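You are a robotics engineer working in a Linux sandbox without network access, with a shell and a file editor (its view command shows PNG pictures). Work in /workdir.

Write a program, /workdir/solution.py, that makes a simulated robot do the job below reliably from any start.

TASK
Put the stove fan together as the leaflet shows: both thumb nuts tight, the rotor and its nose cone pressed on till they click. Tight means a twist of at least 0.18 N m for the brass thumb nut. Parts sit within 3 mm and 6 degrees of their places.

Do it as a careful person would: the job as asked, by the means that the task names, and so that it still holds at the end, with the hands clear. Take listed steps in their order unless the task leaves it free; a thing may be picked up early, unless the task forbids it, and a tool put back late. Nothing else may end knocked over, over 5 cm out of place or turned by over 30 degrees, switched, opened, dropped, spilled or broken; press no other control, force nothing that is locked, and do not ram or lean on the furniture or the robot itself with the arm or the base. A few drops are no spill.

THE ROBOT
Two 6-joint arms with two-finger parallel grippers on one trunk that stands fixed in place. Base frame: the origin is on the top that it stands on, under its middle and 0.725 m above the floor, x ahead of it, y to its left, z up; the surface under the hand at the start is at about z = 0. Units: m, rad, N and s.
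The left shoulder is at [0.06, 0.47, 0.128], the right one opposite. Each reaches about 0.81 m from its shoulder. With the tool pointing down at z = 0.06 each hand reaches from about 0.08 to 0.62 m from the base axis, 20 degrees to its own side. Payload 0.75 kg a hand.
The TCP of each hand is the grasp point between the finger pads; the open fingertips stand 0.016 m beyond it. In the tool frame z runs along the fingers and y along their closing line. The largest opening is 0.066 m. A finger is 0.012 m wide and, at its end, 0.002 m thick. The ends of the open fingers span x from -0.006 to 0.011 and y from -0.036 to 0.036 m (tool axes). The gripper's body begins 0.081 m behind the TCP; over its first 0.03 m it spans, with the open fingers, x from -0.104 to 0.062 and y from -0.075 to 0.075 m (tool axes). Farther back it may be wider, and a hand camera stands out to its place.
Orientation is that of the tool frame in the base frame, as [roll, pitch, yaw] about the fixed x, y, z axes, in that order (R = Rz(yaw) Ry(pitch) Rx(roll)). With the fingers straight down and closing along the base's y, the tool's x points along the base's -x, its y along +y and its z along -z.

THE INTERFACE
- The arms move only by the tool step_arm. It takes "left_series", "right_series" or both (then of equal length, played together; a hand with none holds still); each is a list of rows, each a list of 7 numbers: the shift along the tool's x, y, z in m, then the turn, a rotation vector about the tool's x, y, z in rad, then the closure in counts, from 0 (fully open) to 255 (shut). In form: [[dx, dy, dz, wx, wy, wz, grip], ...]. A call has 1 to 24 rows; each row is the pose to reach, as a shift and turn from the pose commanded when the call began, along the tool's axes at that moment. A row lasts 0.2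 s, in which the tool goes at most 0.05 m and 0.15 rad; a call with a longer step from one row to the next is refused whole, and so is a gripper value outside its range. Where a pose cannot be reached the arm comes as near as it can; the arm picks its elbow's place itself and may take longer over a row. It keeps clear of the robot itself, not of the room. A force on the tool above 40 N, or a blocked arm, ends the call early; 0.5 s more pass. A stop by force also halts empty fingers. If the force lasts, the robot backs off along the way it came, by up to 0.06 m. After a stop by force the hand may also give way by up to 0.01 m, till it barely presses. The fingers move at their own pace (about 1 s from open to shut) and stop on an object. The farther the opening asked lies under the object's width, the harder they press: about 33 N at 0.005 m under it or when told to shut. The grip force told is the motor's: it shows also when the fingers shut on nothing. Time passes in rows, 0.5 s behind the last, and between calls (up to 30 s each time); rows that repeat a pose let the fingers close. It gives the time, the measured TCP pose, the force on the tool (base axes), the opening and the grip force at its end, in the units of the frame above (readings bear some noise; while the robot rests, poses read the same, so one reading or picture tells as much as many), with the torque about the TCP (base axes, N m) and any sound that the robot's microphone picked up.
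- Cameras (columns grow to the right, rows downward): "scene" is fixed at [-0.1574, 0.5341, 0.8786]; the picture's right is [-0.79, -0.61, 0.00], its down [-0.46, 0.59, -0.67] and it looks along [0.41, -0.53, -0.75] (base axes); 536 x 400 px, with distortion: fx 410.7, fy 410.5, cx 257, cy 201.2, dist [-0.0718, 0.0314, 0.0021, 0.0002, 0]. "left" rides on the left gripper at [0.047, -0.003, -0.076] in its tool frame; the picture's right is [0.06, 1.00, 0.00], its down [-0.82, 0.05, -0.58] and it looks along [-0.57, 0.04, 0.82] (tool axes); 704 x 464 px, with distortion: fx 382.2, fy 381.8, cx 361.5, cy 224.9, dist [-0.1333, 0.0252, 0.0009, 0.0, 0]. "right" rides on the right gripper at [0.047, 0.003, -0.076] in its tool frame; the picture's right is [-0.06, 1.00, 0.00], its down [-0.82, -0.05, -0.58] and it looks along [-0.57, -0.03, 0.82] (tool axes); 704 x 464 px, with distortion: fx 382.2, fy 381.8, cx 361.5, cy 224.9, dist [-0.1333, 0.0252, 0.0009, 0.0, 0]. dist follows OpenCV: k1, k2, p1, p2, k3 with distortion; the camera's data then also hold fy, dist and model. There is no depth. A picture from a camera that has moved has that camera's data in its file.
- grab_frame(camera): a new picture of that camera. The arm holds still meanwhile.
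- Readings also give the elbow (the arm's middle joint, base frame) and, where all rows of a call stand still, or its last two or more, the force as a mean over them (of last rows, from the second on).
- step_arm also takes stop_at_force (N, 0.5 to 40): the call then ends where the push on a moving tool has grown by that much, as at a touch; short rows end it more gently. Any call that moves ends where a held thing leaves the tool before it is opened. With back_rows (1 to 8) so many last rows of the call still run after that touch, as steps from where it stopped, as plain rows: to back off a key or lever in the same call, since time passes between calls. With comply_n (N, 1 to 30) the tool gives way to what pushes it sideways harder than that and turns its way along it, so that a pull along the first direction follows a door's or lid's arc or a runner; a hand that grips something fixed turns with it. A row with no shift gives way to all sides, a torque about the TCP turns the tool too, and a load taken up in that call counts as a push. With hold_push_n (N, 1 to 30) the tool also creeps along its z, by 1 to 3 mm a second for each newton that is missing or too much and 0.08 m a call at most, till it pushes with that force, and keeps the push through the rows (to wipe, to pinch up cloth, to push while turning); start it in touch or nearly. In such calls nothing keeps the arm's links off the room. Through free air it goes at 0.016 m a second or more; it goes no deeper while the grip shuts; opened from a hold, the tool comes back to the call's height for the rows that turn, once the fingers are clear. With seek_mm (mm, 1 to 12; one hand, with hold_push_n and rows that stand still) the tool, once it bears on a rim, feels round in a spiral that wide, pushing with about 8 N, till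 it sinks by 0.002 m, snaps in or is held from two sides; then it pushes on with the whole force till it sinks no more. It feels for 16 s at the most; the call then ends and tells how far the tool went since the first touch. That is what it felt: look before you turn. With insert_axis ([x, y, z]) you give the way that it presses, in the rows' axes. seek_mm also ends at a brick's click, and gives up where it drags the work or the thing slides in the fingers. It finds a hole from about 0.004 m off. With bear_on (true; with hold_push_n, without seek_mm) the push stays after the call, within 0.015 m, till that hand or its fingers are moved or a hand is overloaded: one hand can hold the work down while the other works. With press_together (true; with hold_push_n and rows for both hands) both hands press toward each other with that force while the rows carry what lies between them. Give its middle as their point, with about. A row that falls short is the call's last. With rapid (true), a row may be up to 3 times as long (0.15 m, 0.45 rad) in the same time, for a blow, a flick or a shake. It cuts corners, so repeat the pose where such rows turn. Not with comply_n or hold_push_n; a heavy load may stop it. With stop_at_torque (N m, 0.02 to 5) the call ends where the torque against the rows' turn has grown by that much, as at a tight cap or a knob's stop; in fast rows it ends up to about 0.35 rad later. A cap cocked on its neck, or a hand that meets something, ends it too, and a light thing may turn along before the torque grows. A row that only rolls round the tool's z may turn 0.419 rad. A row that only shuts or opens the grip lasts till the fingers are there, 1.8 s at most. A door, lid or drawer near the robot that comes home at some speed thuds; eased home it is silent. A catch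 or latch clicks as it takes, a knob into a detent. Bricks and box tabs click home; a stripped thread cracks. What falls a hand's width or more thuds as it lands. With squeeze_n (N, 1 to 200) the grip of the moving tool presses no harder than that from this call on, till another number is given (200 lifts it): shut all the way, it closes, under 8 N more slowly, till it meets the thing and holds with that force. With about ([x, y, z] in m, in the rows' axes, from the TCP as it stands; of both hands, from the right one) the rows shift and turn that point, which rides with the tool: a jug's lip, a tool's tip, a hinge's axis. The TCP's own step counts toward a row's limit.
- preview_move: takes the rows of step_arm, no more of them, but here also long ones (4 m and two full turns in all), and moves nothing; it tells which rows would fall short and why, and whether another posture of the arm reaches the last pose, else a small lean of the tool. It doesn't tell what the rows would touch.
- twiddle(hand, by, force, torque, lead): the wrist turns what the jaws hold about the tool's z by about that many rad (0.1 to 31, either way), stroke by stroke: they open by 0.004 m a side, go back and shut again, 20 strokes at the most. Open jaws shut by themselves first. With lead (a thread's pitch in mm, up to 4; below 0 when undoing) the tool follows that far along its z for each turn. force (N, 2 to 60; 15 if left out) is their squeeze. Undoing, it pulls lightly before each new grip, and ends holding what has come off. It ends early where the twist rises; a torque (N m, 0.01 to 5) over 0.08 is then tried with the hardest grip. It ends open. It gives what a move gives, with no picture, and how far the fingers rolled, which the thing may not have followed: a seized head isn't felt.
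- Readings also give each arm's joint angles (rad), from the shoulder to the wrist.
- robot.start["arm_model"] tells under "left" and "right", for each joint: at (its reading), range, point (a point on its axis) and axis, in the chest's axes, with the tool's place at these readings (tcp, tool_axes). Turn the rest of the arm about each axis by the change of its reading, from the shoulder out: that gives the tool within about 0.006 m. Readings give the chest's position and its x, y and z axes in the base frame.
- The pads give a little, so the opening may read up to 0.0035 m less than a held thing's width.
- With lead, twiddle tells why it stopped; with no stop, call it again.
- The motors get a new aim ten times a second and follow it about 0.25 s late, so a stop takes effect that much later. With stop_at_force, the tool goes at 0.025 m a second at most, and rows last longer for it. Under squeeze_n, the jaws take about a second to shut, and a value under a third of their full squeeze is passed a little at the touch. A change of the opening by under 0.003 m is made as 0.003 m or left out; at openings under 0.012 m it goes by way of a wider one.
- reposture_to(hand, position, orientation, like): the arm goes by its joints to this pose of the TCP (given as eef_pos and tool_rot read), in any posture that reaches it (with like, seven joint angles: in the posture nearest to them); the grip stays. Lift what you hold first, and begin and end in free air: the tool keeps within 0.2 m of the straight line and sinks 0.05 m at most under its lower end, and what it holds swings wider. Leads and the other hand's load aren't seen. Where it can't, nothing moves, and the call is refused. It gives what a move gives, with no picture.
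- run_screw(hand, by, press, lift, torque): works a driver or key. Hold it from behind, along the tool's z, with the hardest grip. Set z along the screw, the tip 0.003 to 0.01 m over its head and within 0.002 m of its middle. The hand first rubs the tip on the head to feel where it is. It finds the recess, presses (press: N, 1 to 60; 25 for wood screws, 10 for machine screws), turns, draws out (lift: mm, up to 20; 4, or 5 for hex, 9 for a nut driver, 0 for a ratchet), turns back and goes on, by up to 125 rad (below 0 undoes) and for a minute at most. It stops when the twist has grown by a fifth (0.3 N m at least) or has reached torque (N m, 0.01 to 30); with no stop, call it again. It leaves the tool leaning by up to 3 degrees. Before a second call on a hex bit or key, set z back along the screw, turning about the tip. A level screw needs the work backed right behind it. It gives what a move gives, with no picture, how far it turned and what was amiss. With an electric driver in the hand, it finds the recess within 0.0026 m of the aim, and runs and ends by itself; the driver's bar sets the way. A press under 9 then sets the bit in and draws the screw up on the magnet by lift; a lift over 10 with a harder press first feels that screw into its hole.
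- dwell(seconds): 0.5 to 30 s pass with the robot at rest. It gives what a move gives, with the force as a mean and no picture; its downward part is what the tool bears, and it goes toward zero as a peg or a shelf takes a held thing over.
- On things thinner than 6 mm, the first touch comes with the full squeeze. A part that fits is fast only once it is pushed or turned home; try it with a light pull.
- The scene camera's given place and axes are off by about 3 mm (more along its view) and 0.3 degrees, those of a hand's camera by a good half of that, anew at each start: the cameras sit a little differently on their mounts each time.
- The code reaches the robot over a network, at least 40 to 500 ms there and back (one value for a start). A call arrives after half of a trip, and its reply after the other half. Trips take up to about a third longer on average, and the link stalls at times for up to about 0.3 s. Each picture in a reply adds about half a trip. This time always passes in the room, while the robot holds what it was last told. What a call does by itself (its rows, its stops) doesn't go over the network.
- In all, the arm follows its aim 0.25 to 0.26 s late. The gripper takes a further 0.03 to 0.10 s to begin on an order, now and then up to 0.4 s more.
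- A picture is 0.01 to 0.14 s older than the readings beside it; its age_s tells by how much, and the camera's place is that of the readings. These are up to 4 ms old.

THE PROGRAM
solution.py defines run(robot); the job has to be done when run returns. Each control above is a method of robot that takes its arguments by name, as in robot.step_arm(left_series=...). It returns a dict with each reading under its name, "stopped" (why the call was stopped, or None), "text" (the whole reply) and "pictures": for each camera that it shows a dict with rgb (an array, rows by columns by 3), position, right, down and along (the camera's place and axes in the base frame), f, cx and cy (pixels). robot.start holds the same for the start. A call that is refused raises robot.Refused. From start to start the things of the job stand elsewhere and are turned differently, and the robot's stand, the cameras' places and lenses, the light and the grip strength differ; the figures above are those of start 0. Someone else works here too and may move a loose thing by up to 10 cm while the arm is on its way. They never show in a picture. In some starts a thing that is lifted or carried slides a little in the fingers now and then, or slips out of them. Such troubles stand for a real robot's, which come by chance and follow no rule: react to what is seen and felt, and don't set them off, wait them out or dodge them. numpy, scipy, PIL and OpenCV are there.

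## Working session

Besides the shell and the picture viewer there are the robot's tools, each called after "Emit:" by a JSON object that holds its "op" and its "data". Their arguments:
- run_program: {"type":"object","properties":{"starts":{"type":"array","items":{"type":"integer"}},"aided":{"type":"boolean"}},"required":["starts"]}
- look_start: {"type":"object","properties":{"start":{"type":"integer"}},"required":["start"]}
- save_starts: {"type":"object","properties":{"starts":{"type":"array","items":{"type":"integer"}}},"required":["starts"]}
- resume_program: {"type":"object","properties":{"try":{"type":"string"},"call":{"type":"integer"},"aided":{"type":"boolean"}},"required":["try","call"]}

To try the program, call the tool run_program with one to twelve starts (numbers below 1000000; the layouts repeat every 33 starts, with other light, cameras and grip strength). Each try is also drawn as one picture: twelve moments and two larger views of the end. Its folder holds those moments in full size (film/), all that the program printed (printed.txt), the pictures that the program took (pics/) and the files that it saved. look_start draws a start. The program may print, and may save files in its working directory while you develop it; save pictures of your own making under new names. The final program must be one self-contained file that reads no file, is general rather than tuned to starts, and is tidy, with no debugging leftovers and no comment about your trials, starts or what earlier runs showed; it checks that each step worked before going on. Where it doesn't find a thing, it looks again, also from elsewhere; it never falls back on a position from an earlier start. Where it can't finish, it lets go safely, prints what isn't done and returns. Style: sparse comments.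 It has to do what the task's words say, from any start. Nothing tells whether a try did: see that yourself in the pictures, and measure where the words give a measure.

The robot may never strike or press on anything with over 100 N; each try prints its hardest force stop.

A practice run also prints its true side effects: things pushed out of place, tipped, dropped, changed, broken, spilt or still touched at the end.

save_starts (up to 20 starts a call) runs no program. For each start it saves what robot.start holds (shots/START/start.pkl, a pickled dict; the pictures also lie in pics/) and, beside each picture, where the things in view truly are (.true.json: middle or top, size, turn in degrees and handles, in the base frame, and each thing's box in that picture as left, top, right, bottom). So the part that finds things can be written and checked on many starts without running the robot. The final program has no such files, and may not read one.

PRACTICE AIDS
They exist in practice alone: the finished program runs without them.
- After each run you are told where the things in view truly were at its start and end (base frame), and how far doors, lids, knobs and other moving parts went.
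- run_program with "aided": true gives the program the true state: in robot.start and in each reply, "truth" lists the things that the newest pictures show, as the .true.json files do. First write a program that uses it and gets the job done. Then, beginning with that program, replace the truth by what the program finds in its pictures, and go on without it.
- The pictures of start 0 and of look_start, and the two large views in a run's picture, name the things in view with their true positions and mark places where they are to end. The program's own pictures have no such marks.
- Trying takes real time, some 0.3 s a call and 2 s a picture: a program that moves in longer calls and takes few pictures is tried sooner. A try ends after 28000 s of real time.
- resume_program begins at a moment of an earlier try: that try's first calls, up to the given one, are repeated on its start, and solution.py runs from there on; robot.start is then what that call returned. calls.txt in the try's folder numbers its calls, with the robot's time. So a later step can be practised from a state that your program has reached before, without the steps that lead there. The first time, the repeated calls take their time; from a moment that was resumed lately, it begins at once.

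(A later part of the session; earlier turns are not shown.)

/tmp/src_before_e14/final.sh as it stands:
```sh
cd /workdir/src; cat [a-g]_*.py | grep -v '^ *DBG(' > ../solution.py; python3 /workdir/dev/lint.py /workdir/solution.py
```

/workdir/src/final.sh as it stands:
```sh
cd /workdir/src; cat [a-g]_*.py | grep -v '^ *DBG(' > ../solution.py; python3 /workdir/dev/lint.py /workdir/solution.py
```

```bash
cd /workdir/dev; export OMP_NUM_THREADS=1 OPENBLAS_NUM_THREADS=1; sh /workdir/src/final.sh; cp ../solution.py final_v3.py; diff final_v2.py final_v3.py | head -90; time timeout 500 python dry.py plain 0 3 2>&1 | tail -12
```

```text
attr never read tightened_to 1933
2155 lines; longest 130 ; over 130: []
[]
1405,1411c1405,1416
<         A = adjoint(inv(arm.hold) @ shift(z=0.01))
<         T, found, score = inv(arm.lens()) @ arm.hold, None, -1
<         for slid in doubt, 1.5:
<             sigma = np.array([2 * slid + 0.3, 0.7, 2 * slid + 0.3, 8, 80 * slid, 8]) * 1e-3
<             if score < 0.5:
<                 fit = view.locate(shape, T, A @ np.diag(sigma ** 2) @ A.T, 4 + 20 * slid)
<                 found, score = fit if fit[1] > score + 0.15 else (found, score)
---
>         pads = inv(arm.hold) @ shift(*PADS)
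>         A, T, found, score = adjoint(pads), inv(arm.lens()) @ arm.hold, None, -1
>         starts, spin, enough, margin = [(T, doubt), (T, 1.5)], 0, 0.5, 0.15
>         if arm.held.kind == 'rotor':  # its round hub may also roll between the pads
>             starts += [(T @ pads @ turn(1, a) @ inv(pads) @ turn(2, 0.1 * k), 1.5)
>                        for k in sorted(range(-10, 11), key=abs) for a in (0, -0.2, 0.2)]
>             spin, enough, margin = 60, 0.62, 0.03
>         for start, slid in starts:
>             sigma = np.array([2 * slid + 0.3, 0.7, 2 * slid + 0.3, 8, 80 * slid, 8 + spin * slid]) * 1e-3
>             if score < enough:
>                 fit = view.locate(shape, start, A @ np.diag(sigma ** 2) @ A.T, 4 + 20 * slid)
>                 found, score = fit if fit[1] > score + margin else (found, score)
1948,1951c1953,1955
<     def gap(self, kind):
<         """How far the part in the right hand is from its place."""
<         off = (inv(self.axle(kind)) @ self.right.tool() @ self.right.hold)[:3, 3]
<         return off[2]
---
>     def offset(self, kind):
>         """Where the part in the right hand is, seen from its place."""
>         return (inv(self.axle(kind)) @ self.right.tool() @ self.right.hold)[:3, 3]
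1957,1958c1961,1963
<         """Whether the part has clicked or come this near to its place."""
<         return self.clicked() or -0.005 < self.gap(kind) < gap
---
>         """Whether the part has clicked, or is on its axle and this near to its place."""
>         off = self.offset(kind)
>         return self.clicked() or (norm(off[:2]) < 0.004 and -0.005 < off[2] < gap)
1984c1989
<         short, backing = self.gap(kind) - depth, self.behind(0)
---
>         short, backing = self.offset(kind)[2] - depth, self.behind(0)
1994a2000,2001
>             if tilt(self.right.hold) < PI - 0.12:
>                 raise Failed(f'the {kind} sits askew in the fingers')
1996c2003
<             for gap in (AXLES[kind] - 0.001, 0.0045, 0.003):
---
>             for gap in (AXLES[kind] - 0.002, 0.0045, 0.003):
0 ok 5s move sink r 0 [ 150 -118]>[ 160 -180]
1 ok 8s move cone r 0 [150 -96]>[ 160 -150]; move motor l 0 [313 235]>[280 240]; move nut l 0 [390  64]>[370  -0]
2 ok 4s 
real	0m19.451s
user	0m19.297s
sys	0m0.123s
```

Emit:
{"op": "run_program", "data": {"starts": [2537,2643,2749,2855,2961,3067,3173]}}

```text
start 2537: the program ran to its end; ended at 2085 s after 1206 calls; force stops 0; side effects: none; picture: runs/041_start2537/film.png
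truly, at the start (base frame, m): stove fan stand middle [0.329, 0.035, 0.087], turned 111.0 degrees; thermoelectric tile middle [0.21, 0.328, 0.016], turned -102.0 degrees; finned heat sink middle [0.148, 0.086, 0.028], turned -125.0 degrees; fan motor middle [0.323, 0.198, 0.014], turned -108.0 degrees; motor strap middle [0.336, 0.339, 0.009], turned -124.0 degrees; steel spacer middle [0.234, 0.214, 0.007], turned 81.0 degrees; steel spacer middle [0.487, -0.205, 0.007], turned 111.0 degrees; brass thumb nut middle [0.559, -0.086, 0.008], turned 25.0 degrees; brass thumb nut middle [0.402, -0.437, 0.008], turned -150.0 degrees; three-vaned rotor middle [0.283, -0.214, 0.016], turned 125.0 degrees; nose cone middle [0.498, -0.363, 0.01], turned -1.0 degrees; leaflet middle [0.565, 0.162, 0.118], turned -91.0 degrees; tile rest middle [0.21, 0.328, 0.007], turned -102.0 degrees
truly, at the end (base frame, m): stove fan stand middle [0.185, -0.015, 0.087], turned -7.0 degrees; thermoelectric tile middle [0.186, -0.015, 0.11], turned -97.0 degrees; finned heat sink middle [0.186, -0.016, 0.14], turned 173.0 degrees; fan motor middle [0.184, -0.029, 0.147], turned -8.0 degrees; motor strap middle [0.186, -0.016, 0.155], turned 173.0 degrees; steel spacer middle [0.221, -0.02, 0.157], turned 148.0 degrees; steel spacer middle [0.15, -0.011, 0.157], turned 68.0 degrees; brass thumb nut middle [0.15, -0.01, 0.172], turned -164.0 degrees; brass thumb nut middle [0.221, -0.019, 0.172], turned -134.0 degrees; three-vaned rotor middle [0.192, -0.06, 0.143], turned 168.0 degrees; nose cone middle [0.177, -0.078, 0.146], turned 172.0 degrees; fountain cover middle [0.245, -0.62, 0.013], turned -90.0 degrees; tile rest middle [0.21, 0.328, 0.007], turned -102.0 degrees
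Trouble while fitting the tile: the tile is cocked in its pocket
The stove fan is put together: rotor and cone clicked, and the thumb nuts bore 0.36 and 0.32 N m at the wrist.

start 2643: the program ran to its end; ended at 1924 s after 1196 calls; force stops 0; side effects: none; picture: runs/041_start2643/film.png
truly, at the start (base frame, m): stove fan stand middle [0.206, -0.263, 0.087], turned -13.0 degrees; thermoelectric tile middle [0.189, 0.21, 0.016], turned -66.0 degrees; finned heat sink middle [0.253, 0.027, 0.028], turned -171.0 degrees; fan motor middle [0.279, 0.104, 0.014], turned -119.0 degrees; motor strap middle [0.378, 0.125, 0.009], turned -87.0 degrees; steel spacer middle [0.376, 0.269, 0.007], turned 64.0 degrees; steel spacer middle [0.43, -0.056, 0.007], turned -54.0 degrees; brass thumb nut middle [0.192, -0.369, 0.008], turned -73.0 degrees; brass thumb nut middle [0.339, -0.102, 0.008], turned 121.0 degrees; three-vaned rotor middle [0.473, -0.325, 0.016], turned -91.0 degrees; nose cone middle [0.282, -0.172, 0.01], turned 120.0 degrees; leaflet middle [0.569, 0.18, 0.118], turned -90.0 degrees; tile rest middle [0.189, 0.21, 0.007], turned -66.0 degrees
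truly, at the end (base frame, m): stove fan stand middle [0.177, -0.017, 0.087], turned -2.0 degrees; thermoelectric tile middle [0.177, -0.018, 0.11], turned -92.0 degrees; finned heat sink middle [0.177, -0.018, 0.14], turned 177.0 degrees; fan motor middle [0.176, -0.032, 0.147], turned -2.0 degrees; motor strap middle [0.177, -0.018, 0.155], turned 177.0 degrees; steel spacer middle [0.213, -0.019, 0.157], turned 90.0 degrees; steel spacer middle [0.141, -0.016, 0.157], turned -85.0 degrees; brass thumb nut middle [0.141, -0.016, 0.172], turned 161.0 degrees; brass thumb nut middle [0.212, -0.019, 0.172], turned 136.0 degrees; three-vaned rotor middle [0.167, -0.061, 0.137], turned 180.0 degrees; nose cone middle [0.175, -0.081, 0.146], turned 2.0 degrees; fountain cover middle [0.245, -0.62, 0.013], turned -90.0 degrees; tile rest middle [0.189, 0.21, 0.007], turned -66.0 degrees; new fountain filter middle [0.06, -0.7, 0.014], turned -90.0 degrees
Trouble while fitting the sink: the sink is not where it was
The stove fan is put together: rotor and cone clicked, and the thumb nuts bore 0.33 and 0.28 N m at the wrist.

start 2749: the program ran to its end; ended at 2206 s after 1349 calls; force stops 0; side effects: none; picture: runs/041_start2749/film.png
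truly, at the start (base frame, m): stove fan stand middle [0.213, 0.116, 0.087], turned 28.0 degrees; thermoelectric tile middle [0.172, 0.29, 0.016], turned -93.0 degrees; finned heat sink middle [0.186, -0.115, 0.028], turned -90.0 degrees; fan motor middle [0.368, 0.163, 0.014], turned -109.0 degrees; motor strap middle [0.381, -0.006, 0.009], turned -97.0 degrees; steel spacer middle [0.269, -0.092, 0.007], turned -166.0 degrees; steel spacer middle [0.234, -0.225, 0.007], turned 160.0 degrees; brass thumb nut middle [0.256, -0.146, 0.008], turned 55.0 degrees; brass thumb nut middle [0.414, -0.26, 0.008], turned 146.0 degrees; three-vaned rotor middle [0.471, -0.388, 0.016], turned -39.0 degrees; nose cone middle [0.48, -0.235, 0.01], turned 143.0 degrees; leaflet middle [0.572, 0.091, 0.118], turned -90.0 degrees; tile rest middle [0.172, 0.29, 0.007], turned -93.0 degrees
truly, at the end (base frame, m): stove fan stand middle [0.186, -0.012, 0.087], turned -3.0 degrees; thermoelectric tile middle [0.186, -0.012, 0.11], turned -93.0 degrees; finned heat sink middle [0.185, -0.013, 0.14], turned 177.0 degrees; fan motor middle [0.184, -0.026, 0.147], turned -3.0 degrees; motor strap middle [0.185, -0.012, 0.155], turned -3.0 degrees; steel spacer middle [0.15, -0.011, 0.157], turned 109.0 degrees; steel spacer middle [0.221, -0.014, 0.157], turned 98.0 degrees; brass thumb nut middle [0.15, -0.01, 0.172], turned 137.0 degrees; brass thumb nut middle [0.221, -0.014, 0.172], turned 142.0 degrees; three-vaned rotor middle [0.172, -0.055, 0.138], turned 178.0 degrees; nose cone middle [0.181, -0.075, 0.146], turned 0.0 degrees; fountain cover middle [0.245, -0.67, 0.013], turned -90.0 degrees; tile rest middle [0.172, 0.29, 0.007], turned -93.0 degrees; new fountain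 filter middle [0.06, -0.75, 0.014], turned -90.0 degrees
Trouble while running a thumb nut down: the nut slipped out of the fingers
Trouble while pressing the cone on: the cone is not where it was
The stove fan is put together: rotor and cone clicked, and the thumb nuts bore 0.34 and 0.35 N m at the wrist.

start 2855: the program ran to its end; ended at 2270 s after 1340 calls; force stops 0; side effects: none; picture: runs/041_start2855/film.png
truly, at the start (base frame, m): stove fan stand middle [0.367, -0.025, 0.087], turned -6.0 degrees; thermoelectric tile middle [0.298, 0.173, 0.016], turned -106.0 degrees; finned heat sink middle [0.149, -0.08, 0.028], turned 172.0 degrees; fan motor middle [0.392, 0.197, 0.014], turned -76.0 degrees; motor strap middle [0.32, 0.281, 0.009], turned 26.0 degrees; steel spacer middle [0.221, 0.034, 0.007], turned 150.0 degrees; steel spacer middle [0.309, -0.136, 0.007], turned 161.0 degrees; brass thumb nut middle [0.431, -0.296, 0.008], turned -49.0 degrees; brass thumb nut middle [0.336, -0.194, 0.008], turned -98.0 degrees; three-vaned rotor middle [0.106, -0.29, 0.016], turned -81.0 degrees; nose cone middle [0.337, -0.43, 0.01], turned -153.0 degrees; tile rest middle [0.298, 0.173, 0.007], turned -106.0 degrees
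truly, at the end (base frame, m): stove fan stand middle [0.187, -0.013, 0.087], turned -1.0 degrees; thermoelectric tile middle [0.188, -0.013, 0.11], turned -91.0 degrees; finned heat sink middle [0.187, -0.013, 0.14], turned 179.0 degrees; fan motor middle [0.186, -0.027, 0.147], turned -2.0 degrees; motor strap middle [0.187, -0.013, 0.155], turned -1.0 degrees; steel spacer middle [0.223, -0.014, 0.157], turned 153.0 degrees; steel spacer middle [0.151, -0.013, 0.157], turned -144.0 degrees; brass thumb nut middle [0.223, -0.014, 0.172], turned -19.0 degrees; brass thumb nut middle [0.151, -0.012, 0.172], turned 116.0 degrees; three-vaned rotor middle [0.181, -0.056, 0.159], turned -2.0 degrees; nose cone middle [0.185, -0.076, 0.146], turned -5.0 degrees; fountain cover middle [0.245, -0.62, 0.013], turned -90.0 degrees; tile rest middle [0.298, 0.173, 0.007], turned -106.0 degrees; new fountain filter middle [0.06, -0.7, 0.014], turned -90.0 degrees
Trouble while setting up the stand: the sink slipped out of the fingers
The stove fan is put together: rotor and cone clicked, and the thumb nuts bore 0.38 and 0.33 N m at the wrist.

start 2961: the program ran to its end; ended at 1879 s after 1097 calls; force stops 0; side effects: none; picture: runs/041_start2961/film.png
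truly, at the start (base frame, m): stove fan stand middle [0.179, -0.041, 0.087], turned -78.0 degrees; thermoelectric tile middle [0.176, 0.265, 0.016], turned -70.0 degrees; finned heat sink middle [0.094, 0.1, 0.028], turned -18.0 degrees; fan motor middle [0.346, 0.075, 0.014], turned -81.0 degrees; motor strap middle [0.355, 0.187, 0.009], turned -90.0 degrees; steel spacer middle [0.371, -0.069, 0.007], turned 4.0 degrees; steel spacer middle [0.521, -0.176, 0.007], turned -101.0 degrees; brass thumb nut middle [0.326, -0.345, 0.008], turned -112.0 degrees; brass thumb nut middle [0.429, -0.077, 0.008], turned -16.0 degrees; three-vaned rotor middle [0.308, -0.241, 0.016], turned -175.0 degrees; nose cone middle [0.176, -0.326, 0.01], turned -97.0 degrees; tile rest middle [0.176, 0.265, 0.007], turned -70.0 degrees; leaflet middle [0.563, 0.188, 0.118], turned -92.0 degrees
truly, at the end (base frame, m): stove fan stand middle [0.185, -0.01, 0.087], turned -5.0 degrees; thermoelectric tile middle [0.185, -0.01, 0.11], turned -95.0 degrees; finned heat sink middle [0.185, -0.011, 0.14], turned -5.0 degrees; fan motor middle [0.184, -0.024, 0.147], turned -5.0 degrees; motor strap middle [0.185, -0.01, 0.155], turned 175.0 degrees; steel spacer middle [0.22, -0.013, 0.157], turned 0.0 degrees; steel spacer middle [0.149, -0.007, 0.157], turned -135.0 degrees; brass thumb nut middle [0.149, -0.007, 0.172], turned 42.0 degrees; brass thumb nut middle [0.22, -0.013, 0.172], turned -55.0 degrees; three-vaned rotor middle [0.177, -0.053, 0.158], turned -5.0 degrees; nose cone middle [0.179, -0.073, 0.146], turned -8.0 degrees; fountain cover middle [0.245, -0.62, 0.013], turned -90.0 degrees; tile rest middle [0.176, 0.264, 0.007], turned -70.0 degrees; new fountain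 filter middle [0.06, -0.7, 0.014], turned -90.0 degrees
The stove fan is put together: rotor and cone clicked, and the thumb nuts bore 0.33 and 0.33 N m at the wrist.

start 3067: the program ran to its end; ended at 2177 s after 1416 calls; force stops 0; side effects: none; picture: runs/041_start3067/film.png
truly, at the start (base frame, m): stove fan stand middle [0.194, -0.072, 0.087], turned 62.0 degrees; thermoelectric tile middle [0.168, 0.206, 0.016], turned -102.0 degrees; finned heat sink middle [0.087, 0.085, 0.028], turned 178.0 degrees; fan motor middle [0.285, 0.126, 0.014], turned -53.0 degrees; motor strap middle [0.341, 0.354, 0.009], turned 102.0 degrees; steel spacer middle [0.27, 0.069, 0.007], turned -133.0 degrees; steel spacer middle [0.344, -0.032, 0.007], turned 63.0 degrees; brass thumb nut middle [0.423, -0.205, 0.008], turned 52.0 degrees; brass thumb nut middle [0.304, -0.396, 0.008], turned 151.0 degrees; three-vaned rotor middle [0.235, -0.253, 0.016], turned 159.0 degrees; nose cone middle [0.563, -0.11, 0.01], turned -76.0 degrees; leaflet middle [0.555, 0.151, 0.118], turned -89.0 degrees; tile rest middle [0.168, 0.206, 0.007], turned -102.0 degrees
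truly, at the end (base frame, m): stove fan stand middle [0.188, -0.032, 0.087], turned 5.0 degrees; thermoelectric tile middle [0.188, -0.033, 0.11], turned 95.0 degrees; finned heat sink middle [0.189, -0.033, 0.14], turned -175.0 degrees; fan motor middle [0.189, -0.046, 0.147], turned 4.0 degrees; motor strap middle [0.189, -0.032, 0.155], turned 5.0 degrees; steel spacer middle [0.224, -0.03, 0.157], turned 142.0 degrees; steel spacer middle [0.153, -0.035, 0.157], turned 70.0 degrees; brass thumb nut middle [0.152, -0.035, 0.172], turned -71.0 degrees; brass thumb nut middle [0.224, -0.029, 0.172], turned 150.0 degrees; three-vaned rotor middle [0.204, -0.075, 0.144], turned 178.0 degrees; nose cone middle [0.193, -0.095, 0.146], turned 3.0 degrees; fountain cover middle [0.245, -0.62, 0.013], turned -90.0 degrees; tile rest middle [0.168, 0.205, 0.007], turned -102.0 degrees
Trouble while fitting the spacer: the spacer is not where it was
Trouble while tightening a thumb nut: a thumb nut does not come tight
Trouble while pressing the cone on: the cone is not where it was
The stove fan is put together: rotor and cone clicked, and the thumb nuts bore 0.28 and 0.32 N m at the wrist.

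start 3173: the program ran to its end; ended at 1768 s after 1044 calls; force stops 0; side effects: none; picture: runs/041_start3173/film.png
truly, at the start (base frame, m): stove fan stand middle [0.298, -0.03, 0.087], turned 51.0 degrees; thermoelectric tile middle [0.231, 0.149, 0.016], turned -105.0 degrees; finned heat sink middle [0.444, -0.196, 0.028], turned -164.0 degrees; fan motor middle [0.367, 0.102, 0.014], turned -86.0 degrees; motor strap middle [0.366, 0.276, 0.009], turned 178.0 degrees; steel spacer middle [0.285, 0.354, 0.007], turned -45.0 degrees; steel spacer middle [0.298, 0.098, 0.007], turned -104.0 degrees; brass thumb nut middle [0.424, -0.314, 0.008], turned -98.0 degrees; brass thumb nut middle [0.24, -0.152, 0.008], turned -85.0 degrees; three-vaned rotor middle [0.252, -0.264, 0.016], turned 10.0 degrees; nose cone middle [0.413, -0.433, 0.01], turned 42.0 degrees; tile rest middle [0.231, 0.149, 0.007], turned -105.0 degrees; leaflet middle [0.557, 0.109, 0.118], turned -88.0 degrees
truly, at the end (base frame, m): stove fan stand middle [0.189, -0.011, 0.087], turned -2.0 degrees; thermoelectric tile middle [0.189, -0.011, 0.11], turned -92.0 degrees; finned heat sink middle [0.189, -0.012, 0.14], turned 178.0 degrees; fan motor middle [0.188, -0.025, 0.147], turned -2.0 degrees; motor strap middle [0.189, -0.011, 0.155], turned 178.0 degrees; steel spacer middle [0.225, -0.013, 0.157], turned -26.0 degrees; steel spacer middle [0.153, -0.01, 0.157], turned -27.0 degrees; brass thumb nut middle [0.225, -0.012, 0.172], turned -106.0 degrees; brass thumb nut middle [0.153, -0.009, 0.172], turned -82.0 degrees; three-vaned rotor middle [0.178, -0.054, 0.137], turned 179.0 degrees; nose cone middle [0.186, -0.074, 0.146], turned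 149.0 degrees; fountain cover middle [0.245, -0.67, 0.013], turned -90.0 degrees; tile rest middle [0.231, 0.149, 0.007], turned -105.0 degrees
The stove fan is put together: rotor and cone clicked, and the thumb nuts bore 0.37 and 0.32 N m at the wrist.
```

View /workdir/runs/041_start3067/film.png

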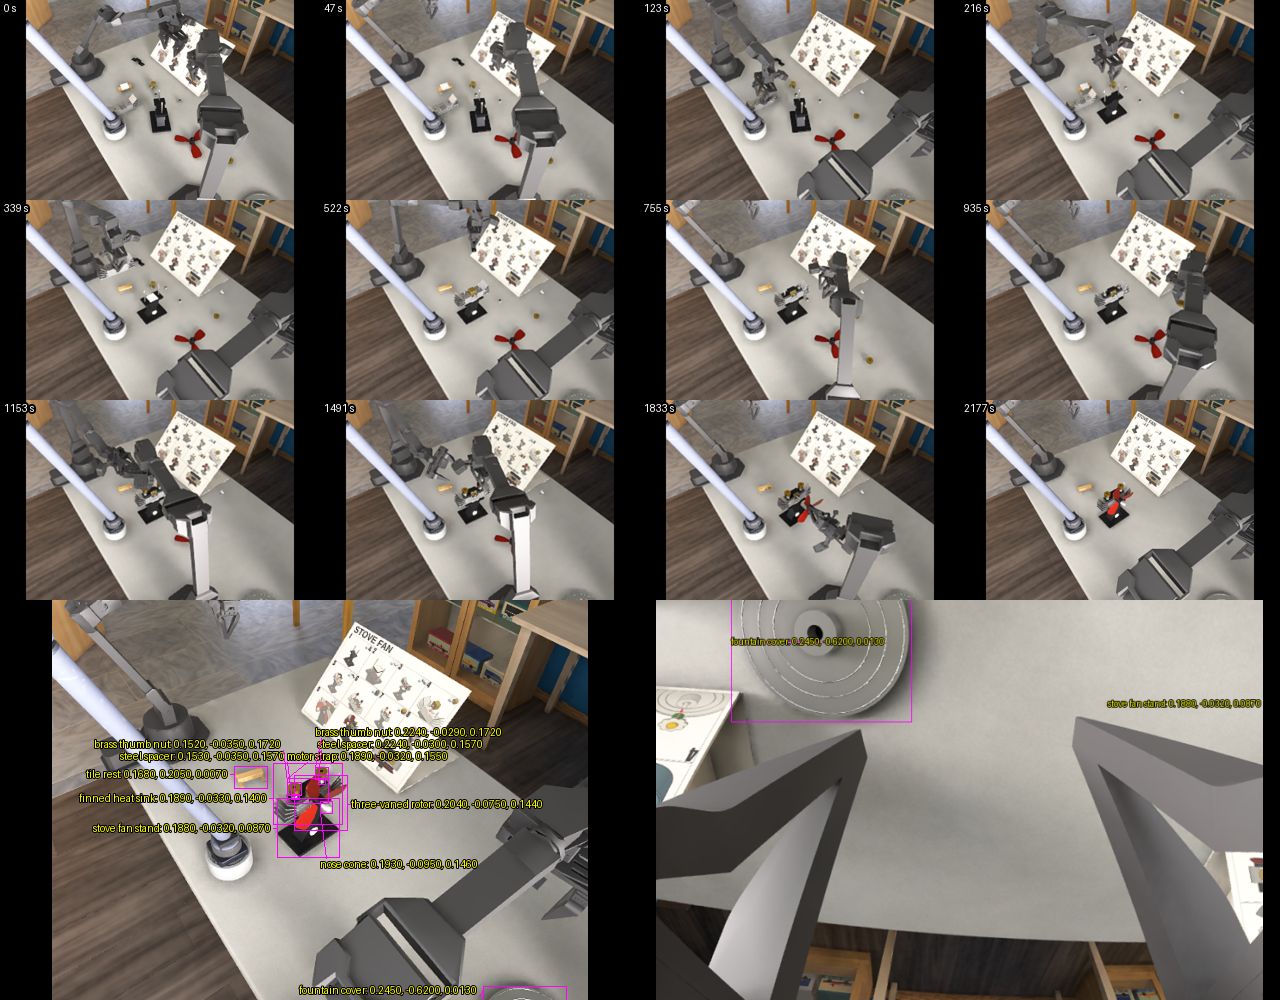

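```bash
cd /workdir/runs/041_start3067; ls | head; cat printed.txt; head -5 calls.txt; wc -l calls.txt
```

```text
calls.txt
film
film.png
pics
printed.txt
solution.py
Trouble while fitting the spacer: the spacer is not where it was
Trouble while tightening a thumb nut: a thumb nut does not come tight
Trouble while pressing the cone on: the cone is not where it was
The stove fan is put together: rotor and cone clicked, and the thumb nuts bore 0.28 and 0.32 N m at the wrist.
1 2.1 s reposture_to
2 3.9 s reposture_to
3 5.2 s reposture_to
4 6.3 s dwell
5 6.6 s grab_frame
1416 calls.txt
```

Emit:
{"op": "run_program", "data": {"starts": [3279,3385,3491,3597,3703,3809,4021]}}

```text
start 3279: the program ran to its end; ended at 1930 s after 1234 calls; force stops 0; side effects: none; picture: runs/042_start3279/film.png
truly, at the start (base frame, m): stove fan stand middle [0.192, -0.126, 0.087], turned -87.0 degrees; thermoelectric tile middle [0.321, 0.231, 0.016], turned -61.0 degrees; finned heat sink middle [0.184, 0.074, 0.028], turned -142.0 degrees; fan motor middle [0.375, 0.021, 0.014], turned -122.0 degrees; motor strap middle [0.03, 0.155, 0.009], turned 104.0 degrees; steel spacer middle [0.226, 0.351, 0.007], turned -153.0 degrees; steel spacer middle [0.308, -0.435, 0.007], turned -101.0 degrees; brass thumb nut middle [0.32, -0.106, 0.008], turned -92.0 degrees; brass thumb nut middle [0.375, -0.085, 0.008], turned -28.0 degrees; three-vaned rotor middle [0.227, -0.315, 0.016], turned -164.0 degrees; nose cone middle [0.434, -0.308, 0.01], turned -63.0 degrees; tile rest middle [0.321, 0.231, 0.007], turned -61.0 degrees; fountain cover middle [0.245, -0.67, 0.013], turned -90.0 degrees
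truly, at the end (base frame, m): stove fan stand middle [0.179, -0.016, 0.087], turned -3.0 degrees; thermoelectric tile middle [0.179, -0.017, 0.11], turned -93.0 degrees; finned heat sink middle [0.179, -0.017, 0.14], turned 177.0 degrees; fan motor middle [0.177, -0.031, 0.147], turned -3.0 degrees; motor strap middle [0.179, -0.016, 0.155], turned 177.0 degrees; steel spacer middle [0.143, -0.015, 0.157], turned -119.0 degrees; steel spacer middle [0.215, -0.019, 0.157], turned -118.0 degrees; brass thumb nut middle [0.215, -0.019, 0.172], turned -66.0 degrees; brass thumb nut middle [0.143, -0.014, 0.172], turned 115.0 degrees; three-vaned rotor middle [0.172, -0.06, 0.159], turned -4.0 degrees; nose cone middle [0.175, -0.08, 0.146], turned 177.0 degrees; fountain cover middle [0.245, -0.67, 0.013], turned -90.0 degrees; tile rest middle [0.321, 0.231, 0.007], turned -61.0 degrees; new fountain filter middle [0.06, -0.75, 0.014], turned -90.0 degrees
Trouble while running a thumb nut down: the nut slipped out of the fingers
The stove fan is put together: rotor and cone clicked, and the thumb nuts bore 0.32 and 0.39 N m at the wrist.

start 3385: the program ran to its end; ended at 2132 s after 1387 calls; force stops 0; side effects: none; picture: runs/042_start3385/film.png
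truly, at the start (base frame, m): stove fan stand middle [0.325, -0.058, 0.087], turned -69.0 degrees; thermoelectric tile middle [0.321, 0.297, 0.016], turned -71.0 degrees; finned heat sink middle [0.202, 0.14, 0.028], turned -43.0 degrees; fan motor middle [0.361, 0.177, 0.014], turned -77.0 degrees; motor strap middle [0.384, 0.071, 0.009], turned -31.0 degrees; steel spacer middle [0.536, -0.176, 0.007], turned 25.0 degrees; steel spacer middle [0.19, 0.028, 0.007], turned -17.0 degrees; brass thumb nut middle [0.247, -0.16, 0.008], turned -86.0 degrees; brass thumb nut middle [0.188, -0.329, 0.008], turned 129.0 degrees; three-vaned rotor middle [0.375, -0.24, 0.016], turned -108.0 degrees; nose cone middle [0.49, -0.072, 0.01], turned -164.0 degrees; leaflet middle [0.573, 0.184, 0.118], turned -88.0 degrees; tile rest middle [0.321, 0.297, 0.007], turned -71.0 degrees
truly, at the end (base frame, m): stove fan stand middle [0.183, -0.013, 0.087], turned -4.0 degrees; thermoelectric tile middle [0.183, -0.013, 0.11], turned -94.0 degrees; finned heat sink middle [0.183, -0.014, 0.14], turned -4.0 degrees; fan motor middle [0.182, -0.027, 0.147], turned -5.0 degrees; motor strap middle [0.183, -0.013, 0.155], turned 176.0 degrees; steel spacer middle [0.147, -0.011, 0.157], turned -10.0 degrees; steel spacer middle [0.219, -0.016, 0.157], turned -72.0 degrees; brass thumb nut middle [0.219, -0.016, 0.172], turned 79.0 degrees; brass thumb nut middle [0.147, -0.011, 0.172], turned -167.0 degrees; three-vaned rotor middle [0.17, -0.056, 0.137], turned 176.0 degrees; nose cone middle [0.178, -0.076, 0.146], turned -4.0 degrees; fountain cover middle [0.245, -0.62, 0.013], turned -90.0 degrees; tile rest middle [0.32, 0.298, 0.007], turned -71.0 degrees; new fountain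 filter middle [0.06, -0.7, 0.014], turned -90.0 degrees
Trouble while running a thumb nut down: the nut slipped out of the fingers
Trouble while finding the nut: the nut is nowhere to be seen
Trouble while pressing the cone on: the cone is not where it was
The stove fan is put together: rotor and cone clicked, and the thumb nuts bore 0.40 and 0.33 N m at the wrist.

start 3491: the program ran to its end; ended at 1983 s after 1232 calls; force stops 0; side effects: none; picture: runs/042_start3491/film.png
truly, at the start (base frame, m): stove fan stand middle [0.156, -0.074, 0.087], turned -121.0 degrees; thermoelectric tile middle [0.253, 0.306, 0.016], turned -88.0 degrees; finned heat sink middle [0.137, 0.2, 0.028], turned -75.0 degrees; fan motor middle [0.368, 0.217, 0.014], turned -91.0 degrees; motor strap middle [0.385, 0.441, 0.009], turned 70.0 degrees; steel spacer middle [0.237, 0.379, 0.007], turned -113.0 degrees; steel spacer middle [0.198, 0.088, 0.007], turned -179.0 degrees; brass thumb nut middle [0.382, -0.11, 0.008], turned 6.0 degrees; brass thumb nut middle [0.412, -0.362, 0.008], turned 93.0 degrees; three-vaned rotor middle [0.363, -0.225, 0.016], turned 17.0 degrees; nose cone middle [0.199, -0.402, 0.01], turned -64.0 degrees; leaflet middle [0.558, 0.166, 0.118], turned -93.0 degrees; tile rest middle [0.253, 0.306, 0.007], turned -88.0 degrees
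truly, at the end (base frame, m): stove fan stand middle [0.182, -0.009, 0.087], turned -4.0 degrees; thermoelectric tile middle [0.182, -0.009, 0.11], turned -94.0 degrees; finned heat sink middle [0.182, -0.009, 0.14], turned -4.0 degrees; fan motor middle [0.181, -0.023, 0.147], turned -4.0 degrees; motor strap middle [0.182, -0.009, 0.155], turned -4.0 degrees; steel spacer middle [0.147, -0.007, 0.157], turned -61.0 degrees; steel spacer middle [0.218, -0.011, 0.157], turned 95.0 degrees; brass thumb nut middle [0.146, -0.006, 0.172], turned -153.0 degrees; brass thumb nut middle [0.218, -0.011, 0.172], turned 63.0 degrees; three-vaned rotor middle [0.17, -0.051, 0.137], turned 177.0 degrees; nose cone middle [0.178, -0.072, 0.146], turned 178.0 degrees; fountain cover middle [0.245, -0.62, 0.013], turned -90.0 degrees; tile rest middle [0.252, 0.306, 0.007], turned -88.0 degrees; new fountain filter middle [0.06, -0.7, 0.014], turned -90.0 degrees
Trouble while fitting the sink: the sink is not where it was
The stove fan is put together: rotor and cone clicked, and the thumb nuts bore 0.35 and 0.34 N m at the wrist.

start 3597: the program ran to its end; ended at 2160 s after 1288 calls; force stops 0; side effects: none; picture: runs/042_start3597/film.png
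truly, at the start (base frame, m): stove fan stand middle [0.282, 0.061, 0.087], turned 88.0 degrees; thermoelectric tile middle [0.249, 0.35, 0.016], turned -110.0 degrees; finned heat sink middle [0.15, -0.118, 0.028], turned -118.0 degrees; fan motor middle [0.364, 0.198, 0.014], turned -104.0 degrees; motor strap middle [0.062, 0.198, 0.009], turned 134.0 degrees; steel spacer middle [0.332, 0.386, 0.007], turned -125.0 degrees; steel spacer middle [0.363, 0.0, 0.007], turned 90.0 degrees; brass thumb nut middle [0.385, -0.422, 0.008], turned -171.0 degrees; brass thumb nut middle [0.3, -0.44, 0.008], turned -34.0 degrees; three-vaned rotor middle [0.379, -0.207, 0.016], turned 120.0 degrees; nose cone middle [0.405, -0.354, 0.01], turned 176.0 degrees; leaflet middle [0.554, 0.169, 0.118], turned -96.0 degrees; tile rest middle [0.249, 0.35, 0.007], turned -110.0 degrees; fountain cover middle [0.245, -0.62, 0.013], turned -90.0 degrees
truly, at the end (base frame, m): stove fan stand middle [0.183, -0.002, 0.087], turned -2.0 degrees; thermoelectric tile middle [0.184, -0.002, 0.11], turned -92.0 degrees; finned heat sink middle [0.183, -0.003, 0.14], turned 178.0 degrees; fan motor middle [0.183, -0.016, 0.147], turned -2.0 degrees; motor strap middle [0.183, -0.002, 0.155], turned 178.0 degrees; steel spacer middle [0.219, -0.004, 0.157], turned -160.0 degrees; steel spacer middle [0.148, -0.002, 0.157], turned 60.0 degrees; brass thumb nut middle [0.147, -0.001, 0.172], turned -102.0 degrees; brass thumb nut middle [0.219, -0.003, 0.172], turned -28.0 degrees; three-vaned rotor middle [0.194, -0.046, 0.142], turned 174.0 degrees; nose cone middle [0.181, -0.066, 0.146], turned -3.0 degrees; tile rest middle [0.248, 0.35, 0.007], turned -110.0 degrees; fountain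 cover middle [0.245, -0.62, 0.013], turned -90.0 degrees
Trouble while fitting the tile: the tile does not go in
The stove fan is put together: rotor and cone clicked, and the thumb nuts bore 0.32 and 0.33 N m at the wrist.

start 3703: the program ran to its end; ended at 2056 s after 1199 calls; force stops 0; side effects: none; picture: runs/042_start3703/film.png
truly, at the start (base frame, m): stove fan stand middle [0.17, 0.012, 0.087], turned 25.0 degrees; thermoelectric tile middle [0.273, 0.3, 0.016], turned -111.0 degrees; finned heat sink middle [0.229, 0.163, 0.028], turned -46.0 degrees; fan motor middle [0.403, 0.133, 0.014], turned -66.0 degrees; motor strap middle [0.335, 0.397, 0.009], turned 21.0 degrees; steel spacer middle [0.361, -0.063, 0.007], turned -145.0 degrees; steel spacer middle [0.491, -0.23, 0.007], turned -42.0 degrees; brass thumb nut middle [0.09, -0.216, 0.008], turned 55.0 degrees; brass thumb nut middle [0.366, 0.076, 0.008], turned -155.0 degrees; three-vaned rotor middle [0.318, -0.226, 0.016], turned -169.0 degrees; nose cone middle [0.342, -0.008, 0.01], turned 167.0 degrees; tile rest middle [0.273, 0.3, 0.007], turned -111.0 degrees; leaflet middle [0.576, 0.156, 0.118], turned -89.0 degrees
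truly, at the end (base frame, m): stove fan stand middle [0.186, -0.015, 0.087], turned -4.0 degrees; thermoelectric tile middle [0.186, -0.015, 0.11], turned -94.0 degrees; finned heat sink middle [0.186, -0.016, 0.14], turned -4.0 degrees; fan motor middle [0.185, -0.03, 0.147], turned -4.0 degrees; motor strap middle [0.186, -0.016, 0.155], turned -4.0 degrees; steel spacer middle [0.15, -0.013, 0.157], turned -118.0 degrees; steel spacer middle [0.222, -0.017, 0.157], turned -70.0 degrees; brass thumb nut middle [0.222, -0.018, 0.172], turned -12.0 degrees; brass thumb nut middle [0.15, -0.013, 0.172], turned -18.0 degrees; three-vaned rotor middle [0.179, -0.059, 0.159], turned -4.0 degrees; nose cone middle [0.182, -0.079, 0.146], turned -4.0 degrees; fountain cover middle [0.245, -0.62, 0.013], turned -90.0 degrees; tile rest middle [0.273, 0.3, 0.007], turned -111.0 degrees
The stove fan is put together: rotor and cone clicked, and the thumb nuts bore 0.37 and 0.33 N m at the wrist.

start 3809: the program ran to its end; ended at 2769 s after 1422 calls; force stops 0; side effects: none; picture: runs/042_start3809/film.png
truly, at the start (base frame, m): stove fan stand middle [0.31, -0.069, 0.087], turned 171.0 degrees; thermoelectric tile middle [0.218, 0.24, 0.016], turned -90.0 degrees; finned heat sink middle [0.116, 0.025, 0.028], turned 87.0 degrees; fan motor middle [0.346, 0.166, 0.014], turned -53.0 degrees; motor strap middle [0.336, 0.259, 0.009], turned -132.0 degrees; brass thumb nut middle [0.281, -0.44, 0.008], turned 177.0 degrees; brass thumb nut middle [0.321, -0.344, 0.008], turned -129.0 degrees; three-vaned rotor middle [0.362, -0.23, 0.016], turned -86.0 degrees; nose cone middle [0.262, -0.381, 0.01], turned -59.0 degrees; leaflet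 middle [0.535, 0.126, 0.118], turned -90.0 degrees; tile rest middle [0.218, 0.24, 0.007], turned -90.0 degrees; fountain cover middle [0.245, -0.67, 0.013], turned -90.0 degrees
truly, at the end (base frame, m): stove fan stand middle [0.19, -0.02, 0.087], turned -8.0 degrees; thermoelectric tile middle [0.191, -0.02, 0.11], turned 82.0 degrees; finned heat sink middle [0.19, -0.021, 0.14], turned -8.0 degrees; fan motor middle [0.188, -0.034, 0.147], turned -8.0 degrees; motor strap middle [0.191, -0.02, 0.155], turned 172.0 degrees; steel spacer middle [0.155, -0.016, 0.157], turned -32.0 degrees; steel spacer middle [0.226, -0.025, 0.157], turned 88.0 degrees; brass thumb nut middle [0.226, -0.025, 0.172], turned 99.0 degrees; brass thumb nut middle [0.155, -0.015, 0.172], turned 51.0 degrees; three-vaned rotor middle [0.175, -0.062, 0.137], turned 174.0 degrees; nose cone middle [0.182, -0.083, 0.146], turned 172.0 degrees; fountain cover middle [0.245, -0.67, 0.013], turned -90.0 degrees; tile rest middle [0.218, 0.24, 0.007], turned -90.0 degrees; new fountain filter middle [0.06, -0.75, 0.014], turned -90.0 degrees
Trouble while fitting the tile: the tile is cocked in its pocket
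Trouble while fitting the sink: the sink is not where it was
Trouble while finding the sink: the sink is nowhere to be seen
The stove fan is put together: rotor and cone clicked, and the thumb nuts bore 0.31 and 0.32 N m at the wrist.

start 4021: the program ran to its end; ended at 2194 s after 1219 calls; force stops 0; side effects: none; picture: runs/042_start4021/film.png
truly, at the start (base frame, m): stove fan stand middle [0.226, 0.022, 0.087], turned 163.0 degrees; thermoelectric tile middle [0.181, 0.378, 0.016], turned -99.0 degrees; finned heat sink middle [0.12, 0.197, 0.028], turned -104.0 degrees; fan motor middle [0.297, 0.238, 0.014], turned -119.0 degrees; motor strap middle [0.358, 0.045, 0.009], turned -154.0 degrees; steel spacer middle [0.116, 0.034, 0.007], turned 178.0 degrees; steel spacer middle [0.335, -0.196, 0.007], turned -146.0 degrees; brass thumb nut middle [0.35, -0.25, 0.008], turned 113.0 degrees; brass thumb nut middle [0.35, -0.084, 0.008], turned -83.0 degrees; three-vaned rotor middle [0.22, -0.146, 0.016], turned -22.0 degrees; nose cone middle [0.287, -0.392, 0.01], turned -129.0 degrees; leaflet middle [0.565, 0.203, 0.118], turned -89.0 degrees; tile rest middle [0.181, 0.378, 0.007], turned -99.0 degrees
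truly, at the end (base frame, m): stove fan stand middle [0.188, -0.009, 0.087], turned -6.0 degrees; thermoelectric tile middle [0.188, -0.009, 0.11], turned -96.0 degrees; finned heat sink middle [0.188, -0.01, 0.14], turned -6.0 degrees; fan motor middle [0.186, -0.023, 0.147], turned -7.0 degrees; motor strap middle [0.188, -0.009, 0.155], turned 174.0 degrees; steel spacer middle [0.224, -0.013, 0.157], turned 25.0 degrees; steel spacer middle [0.152, -0.005, 0.157], turned -121.0 degrees; brass thumb nut middle [0.223, -0.013, 0.172], turned 71.0 degrees; brass thumb nut middle [0.152, -0.005, 0.172], turned 31.0 degrees; three-vaned rotor middle [0.195, -0.054, 0.143], turned 169.0 degrees; nose cone middle [0.18, -0.072, 0.146], turned -10.0 degrees; fountain cover middle [0.245, -0.57, 0.013], turned -90.0 degrees; tile rest middle [0.181, 0.378, 0.007], turned -99.0 degrees; leaflet middle [0.389, -0.82, 0.096], turned -90.0 degrees
Trouble while fitting the spacer: the spacer is not where it was
The stove fan is put together: rotor and cone clicked, and the thumb nuts bore 0.26 and 0.34 N m at the wrist.
```

```bash
cd /workdir/runs; f=$(ls -d 035_* | head -1); grep -E ' (stroke|wring|tight) ' $f/log.txt | sed -n '1,6p;20,75p' | cut -c1-120; sed -n 1,60p ../src/d_arm.py
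```

```text
 600 stroke 1542.1 False [-30. -80.  30.] 23.1
 612 stroke 5470.0 False [-190.  110.   60.] 23.1
 630 stroke 5493.0 False [-40. 130.  50.] 23.1
 646 stroke 5496.0 False [-50. 150.  50.] 23.1
 658 stroke 5484.0 False [-70. -80.  40.] 23.1
 670 stroke 5493.0 False [-120.   30.  100.] 23.1
 806 wring -557.0 80.0 104.0 15.7 23.1
 807 wring -253.0 20.0 62.4 16.3 23.1
 808 wring 47.0 30.0 62.4 14.0 23.1
 809 wring 346.0 70.0 72.8 14.0 23.1
 810 wring 642.0 40.0 114.4 14.6 23.1
 811 wring 944.0 60.0 93.6 14.1 23.1
 812 wring 1244.0 50.0 93.6 14.8 23.1
 813 wring 1545.0 90.0 83.2 14.0 23.1
 814 wring 1843.0 70.0 104.0 13.7 23.1
 815 wring 2149.0 20.0 41.6 12.7 23.1
 816 wring 2447.0 60.0 62.4 14.3 23.1
 817 wring 2745.0 40.0 83.2 13.1 23.0
 821 tight False 0.7 [189.3  -3.9] -115.0
 829 wring -2738.0 70.0 93.6 21.6 23.1
 830 wring -2714.0 90.0 104.0 19.4 23.1
 831 wring -2412.0 20.0 83.2 14.6 23.1
 832 wring -2108.0 70.0 41.6 16.0 23.1
 833 wring -1810.0 40.0 62.4 17.1 23.1
 834 wring -1511.0 60.0 72.8 13.5 23.0
 835 wring -1206.0 10.0 20.8 15.6 23.0
 836 wring -906.0 30.0 20.8 13.8 23.0
 837 wring -611.0 30.0 72.8 19.5 23.0
 838 wring -314.0 50.0 104.0 14.1 23.0
 839 wring -16.0 50.0 124.8 16.1 23.0
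 840 wring 286.0 0.0 104.0 15.5 23.0
 841 wring 590.0 20.0 62.4 13.4 23.0
 842 wring 888.0 60.0 83.2 14.8 23.0
 843 wring 1192.0 60.0 41.6 14.8 23.0
 844 wring 1485.0 80.0 114.4 14.4 23.0
 845 wring 1787.0 40.0 93.6 16.3 23.0
 846 wring 2086.0 10.0 104.0 14.7 23.0
 847 wring 2388.0 60.0 83.2 15.1 23.0
 848 wring 2686.0 80.0 104.0 13.7 23.0
 852 tight False -0.2 [189.3  -4. ] -113.6
 864 wring -2793.0 60.0 52.0 20.5 23.0
 865 wring -2772.0 60.0 93.6 22.2 23.0
 866 wring -2470.0 0.0 72.8 18.4 23.0
 867 wring -2166.0 50.0 31.2 21.4 23.0
 868 wring -1868.0 60.0 52.0 17.4 23.0
 869 wring -1573.0 70.0 104.0 19.0 23.0
 870 wring -1274.0 100.0 114.4 14.2 23.1
 871 wring -979.0 160.0 166.4 16.4 23.1
 872 wring -953.0 170.0 156.0 16.2 23.1
 876 tight True -0.5 [188.7  -4.2] -110.1
 895 wring -2646.0 30.0 93.6 17.2 23.1
 896 wring -2621.0 20.0 93.6 22.0 23.1
 897 wring -2325.0 60.0 135.2 16.4 23.1
 898 wring -2021.0 60.0 93.6 16.5 23.1
 899 wring -1719.0 20.0 72.8 15.5 23.1
 900 wring -1428.0 90.0 166.4 16.0 23.1
 901 wring -1122.0 60.0 104.0 15.8 23.1
 902 wring -827.0 60.0 156.0 16.7 23.1
 903 wring -520.0 40.0 83.2 13.5 23.1
 904 wring -220.0 50.0 83.2 14.6 23.1
 905 wring 79.0 80.0 93.6 16.7 23.1
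 906 wring 377.0 40.0 114.4 14.1 23.1

# ---------------------------------------------------------------- arms

CHAIN = ((2, (0, 0, 0)), (1, (0, 0, 0)), (1, (0.0595, 0, 0.3)), (2, (0, 0, 0.3)), (1, (0, 0, 0)), (2, (0, 0, 0.1997)))
LOWEST = np.array([-2.9, -1.7, 0.4, -2.9, -1.75, -2.93])
HIGHEST = np.array([2.9, 1.15, 3.0, 2.9, 2.12, 2.93])
SOFT = np.array([0, 3.0, 1.7, 3.0, 3.3, 0]) * 1e-3  # rad per N m of gravity
DROOP = np.array([0, 2.0, 0.5, 0, 0, 0]) * 1e-3
STICK = np.array([2, 7, 7, 3, 4, 2]) * 1e-3  # half the friction band
STICK_LOAD = np.array([0, 1.7, 0, 0, 0, 0]) * 1e-3
GAINS = np.array([135, 220, 340, 42, 115, 10.4])  # N m per rad
SHOULDER, WRIST = np.eye(6)[[1, 5]]
OPEN = 0.066
PADS = np.array([0, 0, 0.01])
ARM_ERRORS = np.r_[15, 15, 20, 40, 40, 50,  # joint offsets
                   6, 6, 5, 6, 6, 1,  # base
                   1.3, 1.3, 1.5, 3, 3, 3,  # camera
                   0.1, 1.5, 2, 3, 5, 0.1,  # sag under gravity
                   [0.5] * 6] * 1e-3  # encoder rounding


def links(q):
    """The frame behind each joint, from the shoulder."""
    T, frames = np.eye(4), []
    for j, (axis, offset) in enumerate(CHAIN):
        T = T @ pose(about(axis, q[..., j]), offset)
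        frames.append(T)
    return frames


def screws(frames):
    axes = np.array([T[:3, axis] for T, (axis, _) in zip(frames, CHAIN)])
    return np.c_[np.cross([T[:3, 3] for T in frames], axes), axes].T


def gravity(q, load=0.0):
    """Each joint's torque from the weight that it carries."""
    frames = links(q)
    S, torque = screws(frames), np.zeros(6)
    for link, at, mass in ((1, (0.03, 0, 0.15), 0.8), (2, (0, 0, 0.15), 0.7), (4, (0, 0, 0.1), 0.2),
                           (5, (-0.01, 0, -0.1), 0.7), (5, (0, 0, 0.01), load)):
        weight = -9.81 * mass * UP
        torque[:link + 1] += (np.r_[weight, np.cross(apply(frames[link], np.array(at)), weight)] @ S)[:link + 1]
    return torque


def postures(T):
    """The joint angles, elbow up, that put the tool at T (from the shoulder)."""
    upper, bend = np.hypot(0.3, 0.0595), np.arctan2(0.0595, 0.3)
    wrist = T[:3, 3] - 0.1997 * T[:3, 2]
    c = (wrist @ wrist - upper ** 2 - 0.09) / (0.6 * upper)
    if abs(c) >= 1:
        return []
    e, swing = np.arccos(c), np.arctan2(wrist[1], wrist[0])
    lean = np.arctan2(norm(wrist[:2]), wrist[2]) - np.arctan2(0.3 * np.sin(e), upper + 0.3 * c)
    M = (about(2, swing) @ about(1, lean + e)).T @ T[:3, :3]
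    a, b, c = np.arctan2(M[1, 2], M[0, 2]), tilt(M), np.arctan2(M[2, 1], -M[2, 0])
    return [np.array([swing, lean - bend, e + bend, *hand]) for hand in ((a, b, c), (wrap(a + PI), -b, wrap(c + PI)))]
```

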